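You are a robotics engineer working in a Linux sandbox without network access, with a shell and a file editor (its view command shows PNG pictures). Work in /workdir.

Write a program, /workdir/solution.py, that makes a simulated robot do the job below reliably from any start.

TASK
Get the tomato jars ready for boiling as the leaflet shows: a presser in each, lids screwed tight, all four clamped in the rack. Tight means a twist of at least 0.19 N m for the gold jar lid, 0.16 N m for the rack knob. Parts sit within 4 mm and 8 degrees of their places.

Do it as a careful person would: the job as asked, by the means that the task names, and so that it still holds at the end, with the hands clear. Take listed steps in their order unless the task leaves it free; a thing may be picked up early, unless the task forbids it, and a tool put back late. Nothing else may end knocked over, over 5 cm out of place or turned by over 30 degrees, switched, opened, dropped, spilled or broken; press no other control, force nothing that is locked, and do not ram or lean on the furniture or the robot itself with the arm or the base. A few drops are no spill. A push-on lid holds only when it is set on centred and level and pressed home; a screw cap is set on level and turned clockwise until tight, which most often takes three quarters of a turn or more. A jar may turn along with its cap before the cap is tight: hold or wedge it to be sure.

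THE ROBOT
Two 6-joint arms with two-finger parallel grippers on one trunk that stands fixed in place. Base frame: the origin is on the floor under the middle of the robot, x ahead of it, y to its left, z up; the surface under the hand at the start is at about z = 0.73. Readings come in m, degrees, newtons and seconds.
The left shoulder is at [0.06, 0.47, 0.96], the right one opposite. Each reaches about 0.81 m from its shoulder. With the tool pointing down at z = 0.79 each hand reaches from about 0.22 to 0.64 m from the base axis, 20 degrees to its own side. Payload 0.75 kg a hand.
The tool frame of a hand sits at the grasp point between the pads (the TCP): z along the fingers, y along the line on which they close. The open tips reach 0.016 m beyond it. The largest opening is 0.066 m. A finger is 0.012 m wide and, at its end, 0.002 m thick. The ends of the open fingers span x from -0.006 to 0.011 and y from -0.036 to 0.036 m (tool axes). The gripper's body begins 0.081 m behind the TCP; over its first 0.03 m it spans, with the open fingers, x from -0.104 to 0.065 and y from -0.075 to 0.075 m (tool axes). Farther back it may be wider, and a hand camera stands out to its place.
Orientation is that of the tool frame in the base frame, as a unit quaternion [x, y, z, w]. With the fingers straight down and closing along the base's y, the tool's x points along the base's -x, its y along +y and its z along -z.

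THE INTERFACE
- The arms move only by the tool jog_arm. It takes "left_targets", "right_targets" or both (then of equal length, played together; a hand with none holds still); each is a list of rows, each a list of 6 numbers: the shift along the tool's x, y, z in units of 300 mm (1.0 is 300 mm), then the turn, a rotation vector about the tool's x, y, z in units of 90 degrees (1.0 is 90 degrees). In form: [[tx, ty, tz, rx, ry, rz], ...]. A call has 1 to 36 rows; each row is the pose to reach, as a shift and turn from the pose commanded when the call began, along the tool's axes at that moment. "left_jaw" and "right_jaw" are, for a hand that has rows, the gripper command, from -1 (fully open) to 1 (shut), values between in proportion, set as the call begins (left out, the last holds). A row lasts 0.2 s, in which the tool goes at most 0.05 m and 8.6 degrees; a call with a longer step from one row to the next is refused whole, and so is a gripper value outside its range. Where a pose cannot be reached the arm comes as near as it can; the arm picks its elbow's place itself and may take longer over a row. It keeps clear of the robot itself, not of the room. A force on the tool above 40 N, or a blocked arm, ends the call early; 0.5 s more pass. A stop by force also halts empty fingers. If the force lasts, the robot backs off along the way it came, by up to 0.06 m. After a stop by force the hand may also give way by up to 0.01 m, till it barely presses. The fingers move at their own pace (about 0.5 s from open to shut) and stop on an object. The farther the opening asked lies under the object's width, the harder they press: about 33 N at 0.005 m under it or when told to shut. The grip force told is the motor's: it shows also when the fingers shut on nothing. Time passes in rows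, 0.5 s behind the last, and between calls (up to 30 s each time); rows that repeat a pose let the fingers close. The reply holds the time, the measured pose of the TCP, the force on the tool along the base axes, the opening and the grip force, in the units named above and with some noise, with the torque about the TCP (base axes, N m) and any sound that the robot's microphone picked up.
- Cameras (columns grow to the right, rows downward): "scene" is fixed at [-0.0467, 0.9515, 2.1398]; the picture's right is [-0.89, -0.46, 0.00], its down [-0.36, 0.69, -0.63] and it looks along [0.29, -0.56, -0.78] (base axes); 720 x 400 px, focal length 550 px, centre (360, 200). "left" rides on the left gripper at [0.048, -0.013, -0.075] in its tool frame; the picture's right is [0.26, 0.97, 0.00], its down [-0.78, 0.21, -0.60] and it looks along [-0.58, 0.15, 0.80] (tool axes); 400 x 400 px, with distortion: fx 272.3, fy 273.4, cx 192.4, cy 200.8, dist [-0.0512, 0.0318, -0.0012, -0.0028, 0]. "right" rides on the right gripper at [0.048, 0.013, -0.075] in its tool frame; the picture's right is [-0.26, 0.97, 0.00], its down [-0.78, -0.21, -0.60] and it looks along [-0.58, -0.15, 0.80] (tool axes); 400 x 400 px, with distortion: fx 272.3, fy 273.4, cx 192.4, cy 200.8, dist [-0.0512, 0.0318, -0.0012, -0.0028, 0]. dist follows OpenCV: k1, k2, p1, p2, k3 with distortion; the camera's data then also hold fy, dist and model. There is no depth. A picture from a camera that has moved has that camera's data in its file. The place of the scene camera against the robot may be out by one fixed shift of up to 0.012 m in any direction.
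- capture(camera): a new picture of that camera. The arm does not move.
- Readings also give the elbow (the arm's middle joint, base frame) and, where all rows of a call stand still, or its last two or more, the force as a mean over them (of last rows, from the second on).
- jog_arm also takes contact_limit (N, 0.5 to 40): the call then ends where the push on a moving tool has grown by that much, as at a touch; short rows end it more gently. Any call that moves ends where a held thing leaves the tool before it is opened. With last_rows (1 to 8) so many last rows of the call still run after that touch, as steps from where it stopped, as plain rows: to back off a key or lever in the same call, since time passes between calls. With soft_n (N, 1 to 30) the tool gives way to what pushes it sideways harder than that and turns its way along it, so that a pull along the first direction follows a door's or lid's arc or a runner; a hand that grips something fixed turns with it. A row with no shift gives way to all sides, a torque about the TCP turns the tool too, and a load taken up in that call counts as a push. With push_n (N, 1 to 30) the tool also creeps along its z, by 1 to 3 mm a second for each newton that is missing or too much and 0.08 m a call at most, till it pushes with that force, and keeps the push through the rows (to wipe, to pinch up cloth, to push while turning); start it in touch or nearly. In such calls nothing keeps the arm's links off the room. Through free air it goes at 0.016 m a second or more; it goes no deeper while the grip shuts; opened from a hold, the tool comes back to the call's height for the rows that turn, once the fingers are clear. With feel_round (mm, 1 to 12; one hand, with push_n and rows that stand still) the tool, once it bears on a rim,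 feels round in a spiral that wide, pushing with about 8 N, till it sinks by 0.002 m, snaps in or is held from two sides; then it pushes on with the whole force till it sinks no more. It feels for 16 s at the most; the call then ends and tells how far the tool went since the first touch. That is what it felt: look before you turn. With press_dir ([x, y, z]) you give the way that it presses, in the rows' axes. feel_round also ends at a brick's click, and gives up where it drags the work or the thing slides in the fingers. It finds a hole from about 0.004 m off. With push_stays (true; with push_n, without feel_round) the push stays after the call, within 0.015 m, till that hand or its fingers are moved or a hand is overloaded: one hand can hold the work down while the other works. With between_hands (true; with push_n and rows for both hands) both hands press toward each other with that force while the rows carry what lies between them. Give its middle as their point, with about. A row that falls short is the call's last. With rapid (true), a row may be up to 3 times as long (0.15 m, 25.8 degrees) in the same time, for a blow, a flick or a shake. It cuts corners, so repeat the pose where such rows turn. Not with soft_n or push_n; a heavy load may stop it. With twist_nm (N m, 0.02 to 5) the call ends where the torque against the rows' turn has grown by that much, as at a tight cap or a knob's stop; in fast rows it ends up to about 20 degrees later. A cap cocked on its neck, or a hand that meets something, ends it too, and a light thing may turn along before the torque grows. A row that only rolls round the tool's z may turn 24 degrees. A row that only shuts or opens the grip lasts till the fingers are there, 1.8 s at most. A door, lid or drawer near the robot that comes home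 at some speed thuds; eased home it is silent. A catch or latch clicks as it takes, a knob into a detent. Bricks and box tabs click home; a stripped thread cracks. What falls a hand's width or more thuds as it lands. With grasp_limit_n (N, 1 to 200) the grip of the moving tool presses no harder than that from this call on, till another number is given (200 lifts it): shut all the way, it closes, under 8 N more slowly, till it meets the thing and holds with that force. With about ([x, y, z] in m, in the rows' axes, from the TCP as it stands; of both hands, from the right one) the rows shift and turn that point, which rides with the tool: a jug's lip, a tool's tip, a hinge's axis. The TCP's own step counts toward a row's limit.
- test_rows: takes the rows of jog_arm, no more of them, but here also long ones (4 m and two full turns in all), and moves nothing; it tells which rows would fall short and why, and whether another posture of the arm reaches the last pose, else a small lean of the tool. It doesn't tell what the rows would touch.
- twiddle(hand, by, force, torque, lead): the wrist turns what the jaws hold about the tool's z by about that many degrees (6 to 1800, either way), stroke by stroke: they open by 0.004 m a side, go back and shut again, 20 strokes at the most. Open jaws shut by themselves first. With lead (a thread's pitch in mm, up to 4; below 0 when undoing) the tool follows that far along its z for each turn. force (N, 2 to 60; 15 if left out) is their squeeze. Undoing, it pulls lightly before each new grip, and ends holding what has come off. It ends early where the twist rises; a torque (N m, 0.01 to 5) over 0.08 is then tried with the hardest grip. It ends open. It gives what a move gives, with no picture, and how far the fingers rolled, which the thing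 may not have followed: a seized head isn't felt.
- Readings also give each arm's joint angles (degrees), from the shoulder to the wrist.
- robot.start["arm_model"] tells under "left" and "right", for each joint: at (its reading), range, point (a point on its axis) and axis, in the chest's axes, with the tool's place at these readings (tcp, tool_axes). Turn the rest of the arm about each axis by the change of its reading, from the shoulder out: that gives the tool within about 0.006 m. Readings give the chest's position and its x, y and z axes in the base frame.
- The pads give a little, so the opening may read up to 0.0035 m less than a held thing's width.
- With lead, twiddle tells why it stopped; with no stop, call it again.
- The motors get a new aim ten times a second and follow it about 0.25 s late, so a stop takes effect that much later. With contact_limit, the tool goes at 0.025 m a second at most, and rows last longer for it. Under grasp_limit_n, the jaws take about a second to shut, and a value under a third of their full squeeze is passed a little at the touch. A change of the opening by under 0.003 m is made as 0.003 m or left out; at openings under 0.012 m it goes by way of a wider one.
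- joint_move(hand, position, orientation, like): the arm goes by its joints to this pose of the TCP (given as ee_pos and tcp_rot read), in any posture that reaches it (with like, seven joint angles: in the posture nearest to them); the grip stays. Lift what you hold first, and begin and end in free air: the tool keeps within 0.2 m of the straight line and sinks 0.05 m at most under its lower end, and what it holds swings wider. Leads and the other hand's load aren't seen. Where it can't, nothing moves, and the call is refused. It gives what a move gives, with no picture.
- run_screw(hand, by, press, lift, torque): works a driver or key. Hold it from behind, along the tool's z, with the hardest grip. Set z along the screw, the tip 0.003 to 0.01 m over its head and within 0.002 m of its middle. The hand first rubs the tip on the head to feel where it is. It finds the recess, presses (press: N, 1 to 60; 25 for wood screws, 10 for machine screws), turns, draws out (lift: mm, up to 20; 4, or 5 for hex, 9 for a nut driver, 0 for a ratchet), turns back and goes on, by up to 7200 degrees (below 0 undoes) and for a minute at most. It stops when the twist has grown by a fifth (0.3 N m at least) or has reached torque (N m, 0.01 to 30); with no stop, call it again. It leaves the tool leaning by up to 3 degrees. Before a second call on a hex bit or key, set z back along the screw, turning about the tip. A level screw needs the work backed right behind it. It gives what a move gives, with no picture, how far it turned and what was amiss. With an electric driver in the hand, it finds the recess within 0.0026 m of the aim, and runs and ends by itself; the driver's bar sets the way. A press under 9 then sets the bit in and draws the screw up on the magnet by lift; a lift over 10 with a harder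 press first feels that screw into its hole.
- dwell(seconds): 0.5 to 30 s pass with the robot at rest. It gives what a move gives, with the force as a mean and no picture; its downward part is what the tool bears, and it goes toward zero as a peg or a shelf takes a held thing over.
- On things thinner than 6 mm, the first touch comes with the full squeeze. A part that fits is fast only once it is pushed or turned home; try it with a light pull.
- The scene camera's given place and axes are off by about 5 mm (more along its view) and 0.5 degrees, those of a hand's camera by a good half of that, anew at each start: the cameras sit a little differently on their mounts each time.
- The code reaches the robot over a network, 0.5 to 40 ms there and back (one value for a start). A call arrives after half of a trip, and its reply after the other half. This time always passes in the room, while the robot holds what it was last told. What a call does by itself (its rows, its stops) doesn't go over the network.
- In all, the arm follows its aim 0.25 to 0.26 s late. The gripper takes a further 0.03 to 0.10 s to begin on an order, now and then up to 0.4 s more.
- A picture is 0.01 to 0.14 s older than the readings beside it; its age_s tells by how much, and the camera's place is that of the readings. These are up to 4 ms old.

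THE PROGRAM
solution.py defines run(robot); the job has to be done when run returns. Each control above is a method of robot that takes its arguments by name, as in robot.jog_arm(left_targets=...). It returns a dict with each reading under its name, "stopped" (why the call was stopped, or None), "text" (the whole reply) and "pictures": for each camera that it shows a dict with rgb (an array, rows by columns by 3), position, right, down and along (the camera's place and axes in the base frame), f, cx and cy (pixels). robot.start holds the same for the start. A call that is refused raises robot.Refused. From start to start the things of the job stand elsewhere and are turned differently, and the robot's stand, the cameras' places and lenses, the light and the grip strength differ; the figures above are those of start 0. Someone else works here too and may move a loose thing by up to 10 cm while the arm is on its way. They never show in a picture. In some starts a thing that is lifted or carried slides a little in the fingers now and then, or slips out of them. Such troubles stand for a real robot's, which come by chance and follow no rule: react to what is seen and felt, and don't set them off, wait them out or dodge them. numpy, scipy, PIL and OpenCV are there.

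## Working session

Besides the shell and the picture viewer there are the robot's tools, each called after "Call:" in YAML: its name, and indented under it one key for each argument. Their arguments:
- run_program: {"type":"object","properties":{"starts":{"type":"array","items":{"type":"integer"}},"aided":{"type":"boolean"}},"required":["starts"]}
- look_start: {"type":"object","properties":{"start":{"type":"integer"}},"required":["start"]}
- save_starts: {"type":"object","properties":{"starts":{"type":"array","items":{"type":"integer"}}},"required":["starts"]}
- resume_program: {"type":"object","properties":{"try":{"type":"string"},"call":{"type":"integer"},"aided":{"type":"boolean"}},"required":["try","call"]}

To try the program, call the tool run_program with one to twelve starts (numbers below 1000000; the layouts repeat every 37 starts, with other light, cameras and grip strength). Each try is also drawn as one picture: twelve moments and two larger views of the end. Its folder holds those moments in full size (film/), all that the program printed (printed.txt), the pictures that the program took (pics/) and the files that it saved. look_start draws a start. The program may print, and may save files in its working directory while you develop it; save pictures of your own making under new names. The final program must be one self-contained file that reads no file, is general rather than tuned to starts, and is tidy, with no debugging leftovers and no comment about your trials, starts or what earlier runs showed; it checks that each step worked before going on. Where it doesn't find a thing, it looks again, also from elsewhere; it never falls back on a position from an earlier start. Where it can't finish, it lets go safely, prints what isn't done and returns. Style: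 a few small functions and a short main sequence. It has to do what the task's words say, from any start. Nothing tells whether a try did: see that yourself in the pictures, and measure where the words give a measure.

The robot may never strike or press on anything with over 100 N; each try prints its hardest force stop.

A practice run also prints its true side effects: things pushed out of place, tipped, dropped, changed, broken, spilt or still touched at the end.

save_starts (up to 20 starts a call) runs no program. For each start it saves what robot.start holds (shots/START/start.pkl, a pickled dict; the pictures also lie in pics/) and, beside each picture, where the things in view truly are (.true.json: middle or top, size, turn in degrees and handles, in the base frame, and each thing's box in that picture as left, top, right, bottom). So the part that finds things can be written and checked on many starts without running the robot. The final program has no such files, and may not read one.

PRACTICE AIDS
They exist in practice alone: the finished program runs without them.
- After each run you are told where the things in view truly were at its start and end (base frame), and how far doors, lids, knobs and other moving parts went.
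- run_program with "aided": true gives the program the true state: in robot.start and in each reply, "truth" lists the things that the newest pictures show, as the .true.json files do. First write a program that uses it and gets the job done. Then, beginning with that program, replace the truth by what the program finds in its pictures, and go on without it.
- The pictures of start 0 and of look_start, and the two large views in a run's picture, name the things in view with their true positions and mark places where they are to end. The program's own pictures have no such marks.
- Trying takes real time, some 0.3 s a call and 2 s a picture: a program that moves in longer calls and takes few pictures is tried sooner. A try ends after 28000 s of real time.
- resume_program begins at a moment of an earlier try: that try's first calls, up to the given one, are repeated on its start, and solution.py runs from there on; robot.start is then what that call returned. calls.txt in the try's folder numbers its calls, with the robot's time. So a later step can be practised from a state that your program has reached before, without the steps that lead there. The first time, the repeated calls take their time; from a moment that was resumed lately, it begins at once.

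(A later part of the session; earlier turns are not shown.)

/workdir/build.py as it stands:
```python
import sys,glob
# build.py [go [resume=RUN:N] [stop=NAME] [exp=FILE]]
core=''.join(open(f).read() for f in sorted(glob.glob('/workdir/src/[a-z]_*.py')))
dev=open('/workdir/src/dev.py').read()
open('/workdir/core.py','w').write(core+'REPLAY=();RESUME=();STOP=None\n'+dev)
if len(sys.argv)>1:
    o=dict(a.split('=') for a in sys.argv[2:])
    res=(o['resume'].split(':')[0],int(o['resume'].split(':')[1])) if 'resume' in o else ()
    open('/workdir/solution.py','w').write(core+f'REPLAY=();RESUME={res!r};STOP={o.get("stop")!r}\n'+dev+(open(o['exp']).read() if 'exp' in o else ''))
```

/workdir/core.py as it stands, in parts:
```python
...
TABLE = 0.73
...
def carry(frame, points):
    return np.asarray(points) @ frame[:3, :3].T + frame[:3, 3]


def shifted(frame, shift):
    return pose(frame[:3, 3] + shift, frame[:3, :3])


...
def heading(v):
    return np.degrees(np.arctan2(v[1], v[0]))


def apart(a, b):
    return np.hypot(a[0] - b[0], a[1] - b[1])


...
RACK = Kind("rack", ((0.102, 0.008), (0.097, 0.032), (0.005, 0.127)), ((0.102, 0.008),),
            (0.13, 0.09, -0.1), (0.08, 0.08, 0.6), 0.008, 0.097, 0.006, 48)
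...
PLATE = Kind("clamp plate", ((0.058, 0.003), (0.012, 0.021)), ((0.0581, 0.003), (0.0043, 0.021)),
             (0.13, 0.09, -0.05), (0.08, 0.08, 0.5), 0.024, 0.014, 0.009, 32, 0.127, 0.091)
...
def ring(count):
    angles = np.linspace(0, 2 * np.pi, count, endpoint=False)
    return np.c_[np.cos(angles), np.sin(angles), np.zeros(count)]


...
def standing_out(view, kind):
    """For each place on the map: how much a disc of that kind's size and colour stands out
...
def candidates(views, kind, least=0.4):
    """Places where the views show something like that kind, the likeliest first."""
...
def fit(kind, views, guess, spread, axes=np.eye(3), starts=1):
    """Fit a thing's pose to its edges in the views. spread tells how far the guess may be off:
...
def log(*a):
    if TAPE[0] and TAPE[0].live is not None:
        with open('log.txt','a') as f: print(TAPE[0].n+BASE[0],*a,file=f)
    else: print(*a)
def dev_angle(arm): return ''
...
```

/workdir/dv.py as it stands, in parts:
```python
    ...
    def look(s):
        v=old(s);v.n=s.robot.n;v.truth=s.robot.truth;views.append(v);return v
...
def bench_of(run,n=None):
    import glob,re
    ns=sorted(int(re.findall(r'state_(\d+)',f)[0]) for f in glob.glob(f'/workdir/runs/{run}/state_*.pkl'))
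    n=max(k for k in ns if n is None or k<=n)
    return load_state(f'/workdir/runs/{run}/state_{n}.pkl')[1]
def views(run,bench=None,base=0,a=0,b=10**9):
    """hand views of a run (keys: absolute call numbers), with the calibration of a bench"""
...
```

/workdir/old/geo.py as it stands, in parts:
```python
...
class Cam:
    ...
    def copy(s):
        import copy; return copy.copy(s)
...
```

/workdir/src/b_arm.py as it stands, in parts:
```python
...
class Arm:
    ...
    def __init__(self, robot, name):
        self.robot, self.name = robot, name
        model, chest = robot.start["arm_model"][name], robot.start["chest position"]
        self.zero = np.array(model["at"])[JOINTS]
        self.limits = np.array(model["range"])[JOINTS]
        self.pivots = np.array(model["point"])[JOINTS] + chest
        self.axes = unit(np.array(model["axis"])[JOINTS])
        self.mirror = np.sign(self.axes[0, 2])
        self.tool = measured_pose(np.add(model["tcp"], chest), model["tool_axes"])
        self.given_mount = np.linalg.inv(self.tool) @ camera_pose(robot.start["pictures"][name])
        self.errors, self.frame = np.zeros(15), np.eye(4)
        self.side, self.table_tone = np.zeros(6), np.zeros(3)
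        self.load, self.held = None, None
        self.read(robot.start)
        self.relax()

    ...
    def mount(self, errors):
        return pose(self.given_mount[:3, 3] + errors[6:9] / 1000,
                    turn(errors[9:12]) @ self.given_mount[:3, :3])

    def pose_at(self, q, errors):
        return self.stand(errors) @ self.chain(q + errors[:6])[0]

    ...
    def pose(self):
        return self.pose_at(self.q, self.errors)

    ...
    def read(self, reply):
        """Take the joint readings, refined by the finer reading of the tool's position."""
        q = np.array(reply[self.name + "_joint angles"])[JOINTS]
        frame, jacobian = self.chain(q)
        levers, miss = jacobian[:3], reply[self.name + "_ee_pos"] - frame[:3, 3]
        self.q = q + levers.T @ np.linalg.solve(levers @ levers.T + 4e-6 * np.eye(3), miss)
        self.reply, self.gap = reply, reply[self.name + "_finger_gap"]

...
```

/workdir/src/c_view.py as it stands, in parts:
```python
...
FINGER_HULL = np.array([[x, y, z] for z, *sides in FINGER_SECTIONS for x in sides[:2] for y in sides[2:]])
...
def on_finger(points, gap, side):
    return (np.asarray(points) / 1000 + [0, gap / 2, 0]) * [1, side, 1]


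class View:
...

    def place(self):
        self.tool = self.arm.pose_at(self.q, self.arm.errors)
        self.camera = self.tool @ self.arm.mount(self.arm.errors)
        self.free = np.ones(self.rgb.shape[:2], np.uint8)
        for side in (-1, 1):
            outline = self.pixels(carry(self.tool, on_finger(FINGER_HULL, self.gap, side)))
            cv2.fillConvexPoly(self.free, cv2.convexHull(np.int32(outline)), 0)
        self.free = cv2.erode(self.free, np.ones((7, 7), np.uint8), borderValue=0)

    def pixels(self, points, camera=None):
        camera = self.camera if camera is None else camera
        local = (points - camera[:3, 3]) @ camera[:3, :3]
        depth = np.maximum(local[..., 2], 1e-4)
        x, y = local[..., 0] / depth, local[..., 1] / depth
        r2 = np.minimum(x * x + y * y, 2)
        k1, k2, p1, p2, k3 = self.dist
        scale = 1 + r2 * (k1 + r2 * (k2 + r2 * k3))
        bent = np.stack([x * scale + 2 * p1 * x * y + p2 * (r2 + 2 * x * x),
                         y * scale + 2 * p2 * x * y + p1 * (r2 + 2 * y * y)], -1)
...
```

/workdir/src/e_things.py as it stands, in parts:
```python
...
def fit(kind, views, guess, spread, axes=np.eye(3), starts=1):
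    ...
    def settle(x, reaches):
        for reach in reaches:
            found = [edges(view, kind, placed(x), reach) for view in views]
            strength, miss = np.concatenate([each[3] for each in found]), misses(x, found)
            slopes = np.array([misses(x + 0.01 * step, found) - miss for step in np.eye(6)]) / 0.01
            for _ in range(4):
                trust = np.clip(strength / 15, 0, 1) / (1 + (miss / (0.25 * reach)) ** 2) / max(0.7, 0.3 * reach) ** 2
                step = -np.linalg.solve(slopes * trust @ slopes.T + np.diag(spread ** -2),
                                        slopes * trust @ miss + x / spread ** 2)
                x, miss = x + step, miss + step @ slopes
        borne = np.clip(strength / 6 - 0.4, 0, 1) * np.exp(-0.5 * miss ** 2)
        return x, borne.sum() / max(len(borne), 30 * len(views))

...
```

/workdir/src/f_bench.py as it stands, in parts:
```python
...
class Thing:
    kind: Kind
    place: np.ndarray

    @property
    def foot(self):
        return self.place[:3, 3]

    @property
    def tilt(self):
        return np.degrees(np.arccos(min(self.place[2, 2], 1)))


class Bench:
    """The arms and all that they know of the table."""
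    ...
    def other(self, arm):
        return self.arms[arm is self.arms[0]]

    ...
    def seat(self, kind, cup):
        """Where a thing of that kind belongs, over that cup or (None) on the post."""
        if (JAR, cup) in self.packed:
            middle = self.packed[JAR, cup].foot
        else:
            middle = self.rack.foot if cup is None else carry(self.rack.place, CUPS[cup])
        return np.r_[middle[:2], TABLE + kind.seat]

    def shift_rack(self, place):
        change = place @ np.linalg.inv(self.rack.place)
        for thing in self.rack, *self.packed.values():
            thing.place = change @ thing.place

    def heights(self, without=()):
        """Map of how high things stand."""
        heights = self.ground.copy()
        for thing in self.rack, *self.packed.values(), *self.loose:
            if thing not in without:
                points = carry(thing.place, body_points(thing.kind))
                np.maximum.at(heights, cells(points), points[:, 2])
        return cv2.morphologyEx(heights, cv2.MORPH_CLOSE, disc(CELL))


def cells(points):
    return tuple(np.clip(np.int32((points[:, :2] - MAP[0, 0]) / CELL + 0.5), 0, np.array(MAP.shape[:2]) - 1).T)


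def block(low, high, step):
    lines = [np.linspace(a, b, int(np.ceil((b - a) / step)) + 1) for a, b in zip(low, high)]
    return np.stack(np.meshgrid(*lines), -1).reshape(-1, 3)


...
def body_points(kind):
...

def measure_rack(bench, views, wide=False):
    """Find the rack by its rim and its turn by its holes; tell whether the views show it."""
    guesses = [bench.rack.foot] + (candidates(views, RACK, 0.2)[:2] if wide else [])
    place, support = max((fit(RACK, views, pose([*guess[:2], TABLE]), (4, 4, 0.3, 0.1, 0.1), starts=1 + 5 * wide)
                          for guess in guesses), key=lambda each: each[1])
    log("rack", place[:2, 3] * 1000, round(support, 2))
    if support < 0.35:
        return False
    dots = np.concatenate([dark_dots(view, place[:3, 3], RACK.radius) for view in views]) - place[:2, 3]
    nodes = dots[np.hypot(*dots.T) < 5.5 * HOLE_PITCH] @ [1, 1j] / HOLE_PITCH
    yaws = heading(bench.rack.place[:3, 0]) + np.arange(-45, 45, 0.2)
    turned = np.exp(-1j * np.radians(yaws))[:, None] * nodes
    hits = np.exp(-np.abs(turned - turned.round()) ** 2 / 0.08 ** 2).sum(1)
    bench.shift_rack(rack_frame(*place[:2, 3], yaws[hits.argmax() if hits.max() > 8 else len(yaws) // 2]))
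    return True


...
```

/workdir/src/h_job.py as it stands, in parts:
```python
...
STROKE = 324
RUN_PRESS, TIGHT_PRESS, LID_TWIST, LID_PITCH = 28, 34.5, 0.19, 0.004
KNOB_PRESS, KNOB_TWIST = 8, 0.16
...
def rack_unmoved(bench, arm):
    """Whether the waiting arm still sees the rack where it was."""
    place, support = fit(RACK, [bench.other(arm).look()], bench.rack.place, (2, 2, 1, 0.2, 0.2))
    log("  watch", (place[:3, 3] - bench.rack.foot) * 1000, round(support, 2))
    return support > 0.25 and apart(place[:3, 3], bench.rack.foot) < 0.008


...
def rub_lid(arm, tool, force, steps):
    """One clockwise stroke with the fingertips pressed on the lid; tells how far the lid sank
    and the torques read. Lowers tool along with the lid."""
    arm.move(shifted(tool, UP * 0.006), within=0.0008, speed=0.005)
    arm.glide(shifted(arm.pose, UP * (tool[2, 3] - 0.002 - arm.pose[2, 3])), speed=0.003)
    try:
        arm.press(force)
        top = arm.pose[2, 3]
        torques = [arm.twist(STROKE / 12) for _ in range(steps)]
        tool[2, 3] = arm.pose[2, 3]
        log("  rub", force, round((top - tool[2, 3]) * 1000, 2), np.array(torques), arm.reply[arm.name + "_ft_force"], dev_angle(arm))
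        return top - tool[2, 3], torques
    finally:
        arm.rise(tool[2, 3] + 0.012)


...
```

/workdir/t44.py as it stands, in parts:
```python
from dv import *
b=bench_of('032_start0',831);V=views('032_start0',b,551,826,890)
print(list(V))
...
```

```bash
cd /workdir && python - <<'EOF'
import re
p='src/c_view.py';s=open(p).read()
s=s.replace('''    def place(self):
        self.tool = self.arm.pose_at(self.q, self.arm.errors)
        self.camera = self.tool @ self.arm.mount(self.arm.errors)
        self.free = np.ones(self.rgb.shape[:2], np.uint8)
        for side in (-1, 1):
            outline = self.pixels(carry(self.tool, on_finger(FINGER_HULL, self.gap, side)))
            cv2.fillConvexPoly(self.free, cv2.convexHull(np.int32(outline)), 0)
        self.free = cv2.erode(self.free, np.ones((7, 7), np.uint8), borderValue=0)
''','''    def place(self):
        self.tool = self.arm.pose_at(self.q, self.arm.errors)
        self.camera = self.tool @ self.arm.mount(self.arm.errors)
        fingers = [carry(self.tool, on_finger(FINGER_HULL, self.gap, side)) for side in (-1, 1)]
        self.free = cv2.erode(self.beside(fingers), np.ones((7, 7), np.uint8), borderValue=0)

    def beside(self, bodies):
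        """Mask of the pixels that these clouds of points leave uncovered."""
        mask = np.ones(self.rgb.shape[:2], np.uint8)
        for points in bodies:
            cv2.fillConvexPoly(mask, cv2.convexHull(np.int32(np.clip(self.pixels(points), -9999, 9999))), 0)
        return mask

    def without(self, bodies):
        view = copy.copy(self)
        view.free = self.free & self.beside(bodies)
        return view
''')
open(p,'w').write(s)
p='src/f_bench.py';s=open(p).read()
s=s.replace('''    @property
    def tilt(self):
        return np.degrees(np.arccos(min(self.place[2, 2], 1)))
''','''    @property
    def tilt(self):
        return np.degrees(np.arccos(min(self.place[2, 2], 1)))

    @property
    def points(self):
        return carry(self.place, body_points(self.kind))
''')
s=s.replace('''    def shift_rack(self, place):
        change = place @ np.linalg.inv(self.rack.place)
        for thing in self.rack, *self.packed.values():
''','''    @property
    def stowed(self):
        """All that is in the rack, sitting right or not."""
        return [*self.packed.values(),
                *(thing for thing in self.loose if apart(thing.foot, self.rack.foot) < RACK.radius)]

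    def shift_rack(self, place):
        change = place @ np.linalg.inv(self.rack.place)
        for thing in *self.stowed, self.rack:
''')
s=s.replace('''                points = carry(thing.place, body_points(thing.kind))
                np.maximum.at(heights, cells(points), points[:, 2])
''','''                np.maximum.at(heights, cells(thing.points), thing.points[:, 2])
''')
s=s.replace('''def measure_rack(bench, views, wide=False):
    """Find the rack by its rim and its turn by its holes; tell whether the views show it."""
    guesses = [bench.rack.foot] + (candidates(views, RACK, 0.2)[:2] if wide else [])
    place, support = max((fit(RACK, views, pose([*guess[:2], TABLE]), (4, 4, 0.3, 0.1, 0.1), starts=1 + 5 * wide)
                          for guess in guesses), key=lambda each: each[1])
''','''def fit_rim(bench, views, guess, spread, starts=1):
    """Fit the part of the rack's rim that the things in it do not hide."""
    foot = np.r_[guess[:2], TABLE]
    hiding = [thing.points + foot - bench.rack.foot for thing in bench.stowed]
    return fit(RACK, [view.without(hiding) for view in views], pose(foot), spread, starts=starts)


def measure_rack(bench, views, wide=False):
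    """Find the rack by its rim and its turn by its holes; tell whether the views show it."""
    guesses = [bench.rack.foot] + (candidates(views, RACK, 0.15)[:2] if wide else [])
    place, support = max((fit_rim(bench, views, guess, (4, 4, 0.3, 0.1, 0.1), 1 + 5 * wide) for guess in guesses),
                         key=lambda each: each[1])
''')
open(p,'w').write(s)
p='src/h_job.py';s=open(p).read()
s=s.replace('''fit(RACK, [bench.other(arm).look()], bench.rack.place, (2, 2, 1, 0.2, 0.2))''','''fit_rim(bench, [bench.other(arm).look()], bench.rack.foot, (2, 2, 1, 0.2, 0.2))''')
open(p,'w').write(s)
EOF
python build.py && cat > t45.py <<'EOF'
from dv import *
b=bench_of('032_start0',831)
V=views('032_start0',b,555,830,930)
print(sorted(V))
pl=[t for t in b.loose if t.kind is PLATE][0]
pl.place=pose(b.seat(PLATE,None))
ks=sorted(V)
for grp in ([k for k in ks if 870<=k<=875],[k for k in ks if 876<=k<=881],[k for k in ks if 902<=k<=929]):
    vs=[V[k] for k in grp]
    print(grp,fit_rim(b,vs,b.rack.foot,(4,4,.3,.1,.1))[1],[c[:2]*1000 for c in candidates(vs,RACK,0.1)[:3]])
    sc=np.array([standing_out(v,RACK) for v in vs]).swapaxes(0,1);m=(sc[0]*sc[1]).sum(0)/(sc[1].sum(0)+.1);print(m.max())
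    for d in (0.01,0.03,0.06): print('  off',d,[round(fit_rim(b,vs,b.rack.foot+d*r,(4,4,.3,.1,.1))[1],2) for r in ring(6)])
EOF
python t45.py
```

```text
[833, 835, 838, 840, 842, 844, 848, 862, 863, 877, 879, 881, 883, 885, 887, 889, 891, 893, 895, 897, 899, 901, 903, 905, 910, 912, 914, 916, 918, 920, 923, 925, 927, 929]Traceback (most recent call last):
  File "/workdir/t45.py", line 10, in <module>
    print(grp,fit_rim(b,vs,b.rack.foot,(4,4,.3,.1,.1))[1],[c[:2]*1000 for c in candidates(vs,RACK,0.1)[:3]])
              ~~~~~~~^^^^^^^^^^^^^^^^^^^^^^^^^^^^^^^^^
  File "/workdir/core.py", line 900, in fit_rim
    return fit(RACK, [view.without(hiding) for view in views], pose(foot), spread, starts=starts)
  File "/workdir/core.py", line 765, in fit
    tries = [settle(np.zeros(6), (4, 2, 2, 2))] + [
             ~~~~~~^^^^^^^^^^^^^^^^^^^^^^^^^^^
  File "/workdir/core.py", line 755, in settle
    strength, miss = np.concatenate([each[3] for each in found]), misses(x, found)
                     ~~~~~~~~~~~~~~^^^^^^^^^^^^^^^^^^^^^^^^^^^^^
ValueError: need at least one array to concatenate
```

```bash
cd /workdir && head -3 runs/032_start0/log.txt; sed -i 's/b,555,830/b,551,830/' t45.py && python t45.py
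```

```text
551 == tighten_lid [0]
551   fit lid [365.43 -52.85 813.23] 0.5 0.95
555   watch [ 0.88  1.57 -0.27] 0.71
[831, 834, 836, 838, 840, 844, 858, 859, 873, 875, 877, 879, 881, 883, 885, 887, 889, 891, 893, 895, 897, 899, 901, 906, 908, 910, 912, 914, 916, 919, 921, 923, 925, 927, 929]
[873, 875] 0.8680982623071788 [array([320.,  78.])]
0.6867643970685954
  off 0.01 [np.float64(0.66), np.float64(0.51), np.float64(0.33), np.float64(0.47), np.float64(0.6), np.float64(0.23)]
  off 0.03 [np.float64(0.13), np.float64(0.22), np.float64(0.17), np.float64(0.22), np.float64(0.04), np.float64(0.14)]
  off 0.06 [np.float64(0.12), np.float64(0.18), np.float64(0.14), np.float64(0.16), np.float64(0.14), np.float64(0.1)]
[877, 879, 881] 0.9457343563135369 [array([344.,  36.]), array([702.,  68.]), array([ 712., -116.])]
0.6263581514026358
  off 0.01 [np.float64(0.9), np.float64(0.41), np.float64(0.93), np.float64(0.94), np.float64(0.93), np.float64(0.92)]
  off 0.03 [np.float64(0.33), np.float64(0.31), np.float64(0.37), np.float64(0.17), np.float64(0.15), np.float64(0.27)]
  off 0.06 [np.float64(0.22), np.float64(0.2), np.float64(0.24), np.float64(0.16), np.float64(0.1), np.float64(0.13)]
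[906, 908, 910, 912, 914, 916, 919, 921, 923, 925, 927, 929] 0.6038588177660427 [array([386.,  36.]), array([760.,  78.]), array([ 720., -194.])]
0.6047294228504183
  off 0.01 [np.float64(0.61), np.float64(0.61), np.float64(0.58), np.float64(0.55), np.float64(0.57), np.float64(0.59)]
  off 0.03 [np.float64(0.25), np.float64(0.22), np.float64(0.24), np.float64(0.17), np.float64(0.16), np.float64(0.2)]
  off 0.06 [np.float64(0.15), np.float64(0.22), np.float64(0.1), np.float64(0.1), np.float64(0.1), np.float64(0.22)]
```

```bash
cd /workdir && python - <<'EOF'
p='src/f_bench.py';s=open(p).read()
s=s.replace('''def fit_rim(bench, views, guess, spread, starts=1):
    """Fit the part of the rack's rim that the things in it do not hide."""
    foot = np.r_[guess[:2], TABLE]
    hiding = [thing.points + foot - bench.rack.foot for thing in bench.stowed]
    return fit(RACK, [view.without(hiding) for view in views], pose(foot), spread, starts=starts)


def measure_rack(bench, views, wide=False):
    """Find the rack by its rim and its turn by its holes; tell whether the views show it."""
    guesses = [bench.rack.foot] + (candidates(views, RACK, 0.15)[:2] if wide else [])
    place, support = max((fit_rim(bench, views, guess, (4, 4, 0.3, 0.1, 0.1), 1 + 5 * wide) for guess in guesses),
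                         key=lambda each: each[1])
    log("rack", place[:2, 3] * 1000, round(support, 2))
    if support < 0.35:
        return False
''','''def fit_rim(bench, views, shift=0, spread=(4, 4, 0.3, 0.1, 0.1)):
    """Fit the part of the rack's rim that the things in it do not hide, that far from its last place."""
    hiding = [thing.points[::5] + shift for thing in bench.stowed]
    return fit(RACK, [view.without(hiding) for view in views], pose(bench.rack.foot + shift), spread)


def measure_rack(bench, views, wide=False):
    """Find the rack by its rim and its turn by its holes; tell whether the views show it."""
    place, support = fit_rim(bench, views)
    if support < 0.5 and wide:
        place, support = max((fit_rim(bench, views, shift) for shift in block((-0.12, -0.12, 0), (0.12, 0.12, 0), 0.015)),
                             key=lambda each: each[1])
    log("rack", place[:2, 3] * 1000, round(support, 2))
    if support < 0.5:
        return False
''')
open(p,'w').write(s)
p='src/h_job.py';s=open(p).read()
s=s.replace('''fit_rim(bench, [bench.other(arm).look()], bench.rack.foot, (2, 2, 1, 0.2, 0.2))''','''fit_rim(bench, [bench.other(arm).look()], spread=(2, 2, 1, 0.2, 0.2))''')
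open(p,'w').write(s)
EOF
python build.py && cat > t45.py <<'EOF'
from dv import *
b=bench_of('032_start0',831)
V=views('032_start0',b,551,830,930)
pl=[t for t in b.loose if t.kind is PLATE][0]
pl.place=pose(b.seat(PLATE,None))
ks=sorted(V)
for grp in ([k for k in ks if 876<=k<=881],[k for k in ks if 902<=k<=929]):
    vs=[V[k] for k in grp]
    print([round(fit_rim(b,[v])[1],2) for v in vs])
    b.shift_rack(shifted(b.rack.place,[0.052,-0.067,0]))
    t=time.time();print(measure_rack(b,vs,True),time.time()-t,heading(b.rack.place[:3,0]))
EOF
python t45.py
```

```text
[np.float64(0.95), np.float64(0.97), np.float64(0.91)]
rack [322.68  -4.26] 0.93
True 8.357164859771729 -3.781850683912188
[np.float64(0.92), np.float64(0.98), np.float64(0.0), np.float64(0.0), np.float64(0.0), np.float64(0.0), np.float64(0.97), np.float64(0.98), np.float64(0.0), np.float64(0.0), np.float64(0.0), np.float64(0.0)]
rack [322.87  -3.71] 0.61
True 26.441173315048218 -4.181850683911554
```

```bash
cd /workdir && python - <<'EOF'
p='src/e_things.py';s=open(p).read()
s=s.replace("max(len(borne), 30 * len(views))","max(len(borne), 30 * len(views[:2]))")
open(p,'w').write(s)
p='src/h_job.py';s=open(p).read()
s=s.replace(", dev_angle(arm))",")").replace("28, 34.5, 0.19","28, 33.5, 0.19")
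open(p,'w').write(s)
p='src/b_arm.py';s=open(p).read()
s=s.replace("        self.load, self.held = None, None\n","        self.load, self.held, self.running_torque = None, None, 0\n")
open(p,'w').write(s)
EOF
python build.py go resume=032_start0:831
```

```text
(no output)
```

Call:
resume_program:
  try: "032_start0"
  call: 831
  aided: true

```text
start 0: the program ran to its end; ended at 2125 s after 302 calls; force stops 3, the hardest at 44 N; side effects: none; picture: runs/033_start0/film.png
truly, at the start (base frame, m): boiling rack middle [0.456, -0.041, 0.794], turned -93.0 degrees; small tomato jar middle [0.481, 0.145, 0.779], turned -45.0 degrees; jar presser middle [0.402, 0.113, 0.746], turned -90.0 degrees; small tomato jar middle [0.591, 0.274, 0.779], turned 78.0 degrees; jar presser middle [0.309, 0.285, 0.738], turned 3.0 degrees; small tomato jar middle [0.634, 0.146, 0.779], turned 171.0 degrees; jar presser middle [0.386, 0.323, 0.746], turned -42.0 degrees; small tomato jar middle [0.488, 0.314, 0.779], turned -77.0 degrees; jar presser middle [0.275, 0.18, 0.738], turned -7.0 degrees; clamp plate middle [0.595, -0.251, 0.748], turned -92.0 degrees; gold jar lid middle [0.403, -0.304, 0.744], turned 41.0 degrees; gold jar lid middle [0.252, -0.263, 0.736], turned 178.0 degrees; gold jar lid middle [0.56, -0.375, 0.744], turned 90.0 degrees; gold jar lid middle [0.489, -0.306, 0.744], turned -92.0 degrees; rack knob middle [0.468, -0.21, 0.748], turned -93.0 degrees; tomato jar board middle [0.515, 0.215, 0.734], turned -90.0 degrees
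truly, at the end (base frame, m): boiling rack middle [0.321, -0.003, 0.794], turned -94.0 degrees; small tomato jar middle [0.369, 0.041, 0.778], turned -35.0 degrees; small tomato jar middle [0.272, -0.047, 0.778], turned 165.0 degrees; small tomato jar middle [0.277, 0.046, 0.778], turned 125.0 degrees; small tomato jar middle [0.364, -0.05, 0.778], turned -117.0 degrees; clamp plate middle [0.321, -0.002, 0.832], turned -51.0 degrees; gold jar lid middle [0.272, -0.047, 0.815], turned 162.0 degrees; gold jar lid middle [0.364, -0.05, 0.815], turned 151.0 degrees; gold jar lid middle [0.277, 0.046, 0.815], turned 164.0 degrees; gold jar lid middle [0.369, 0.041, 0.815], turned -72.0 degrees; rack knob middle [0.321, -0.003, 0.852], turned -53.0 degrees; jar lid board middle [0.514, -0.302, 0.734], turned -92.0 degrees; tomato jar board middle [0.515, 0.215, 0.734], turned -90.0 degrees
```

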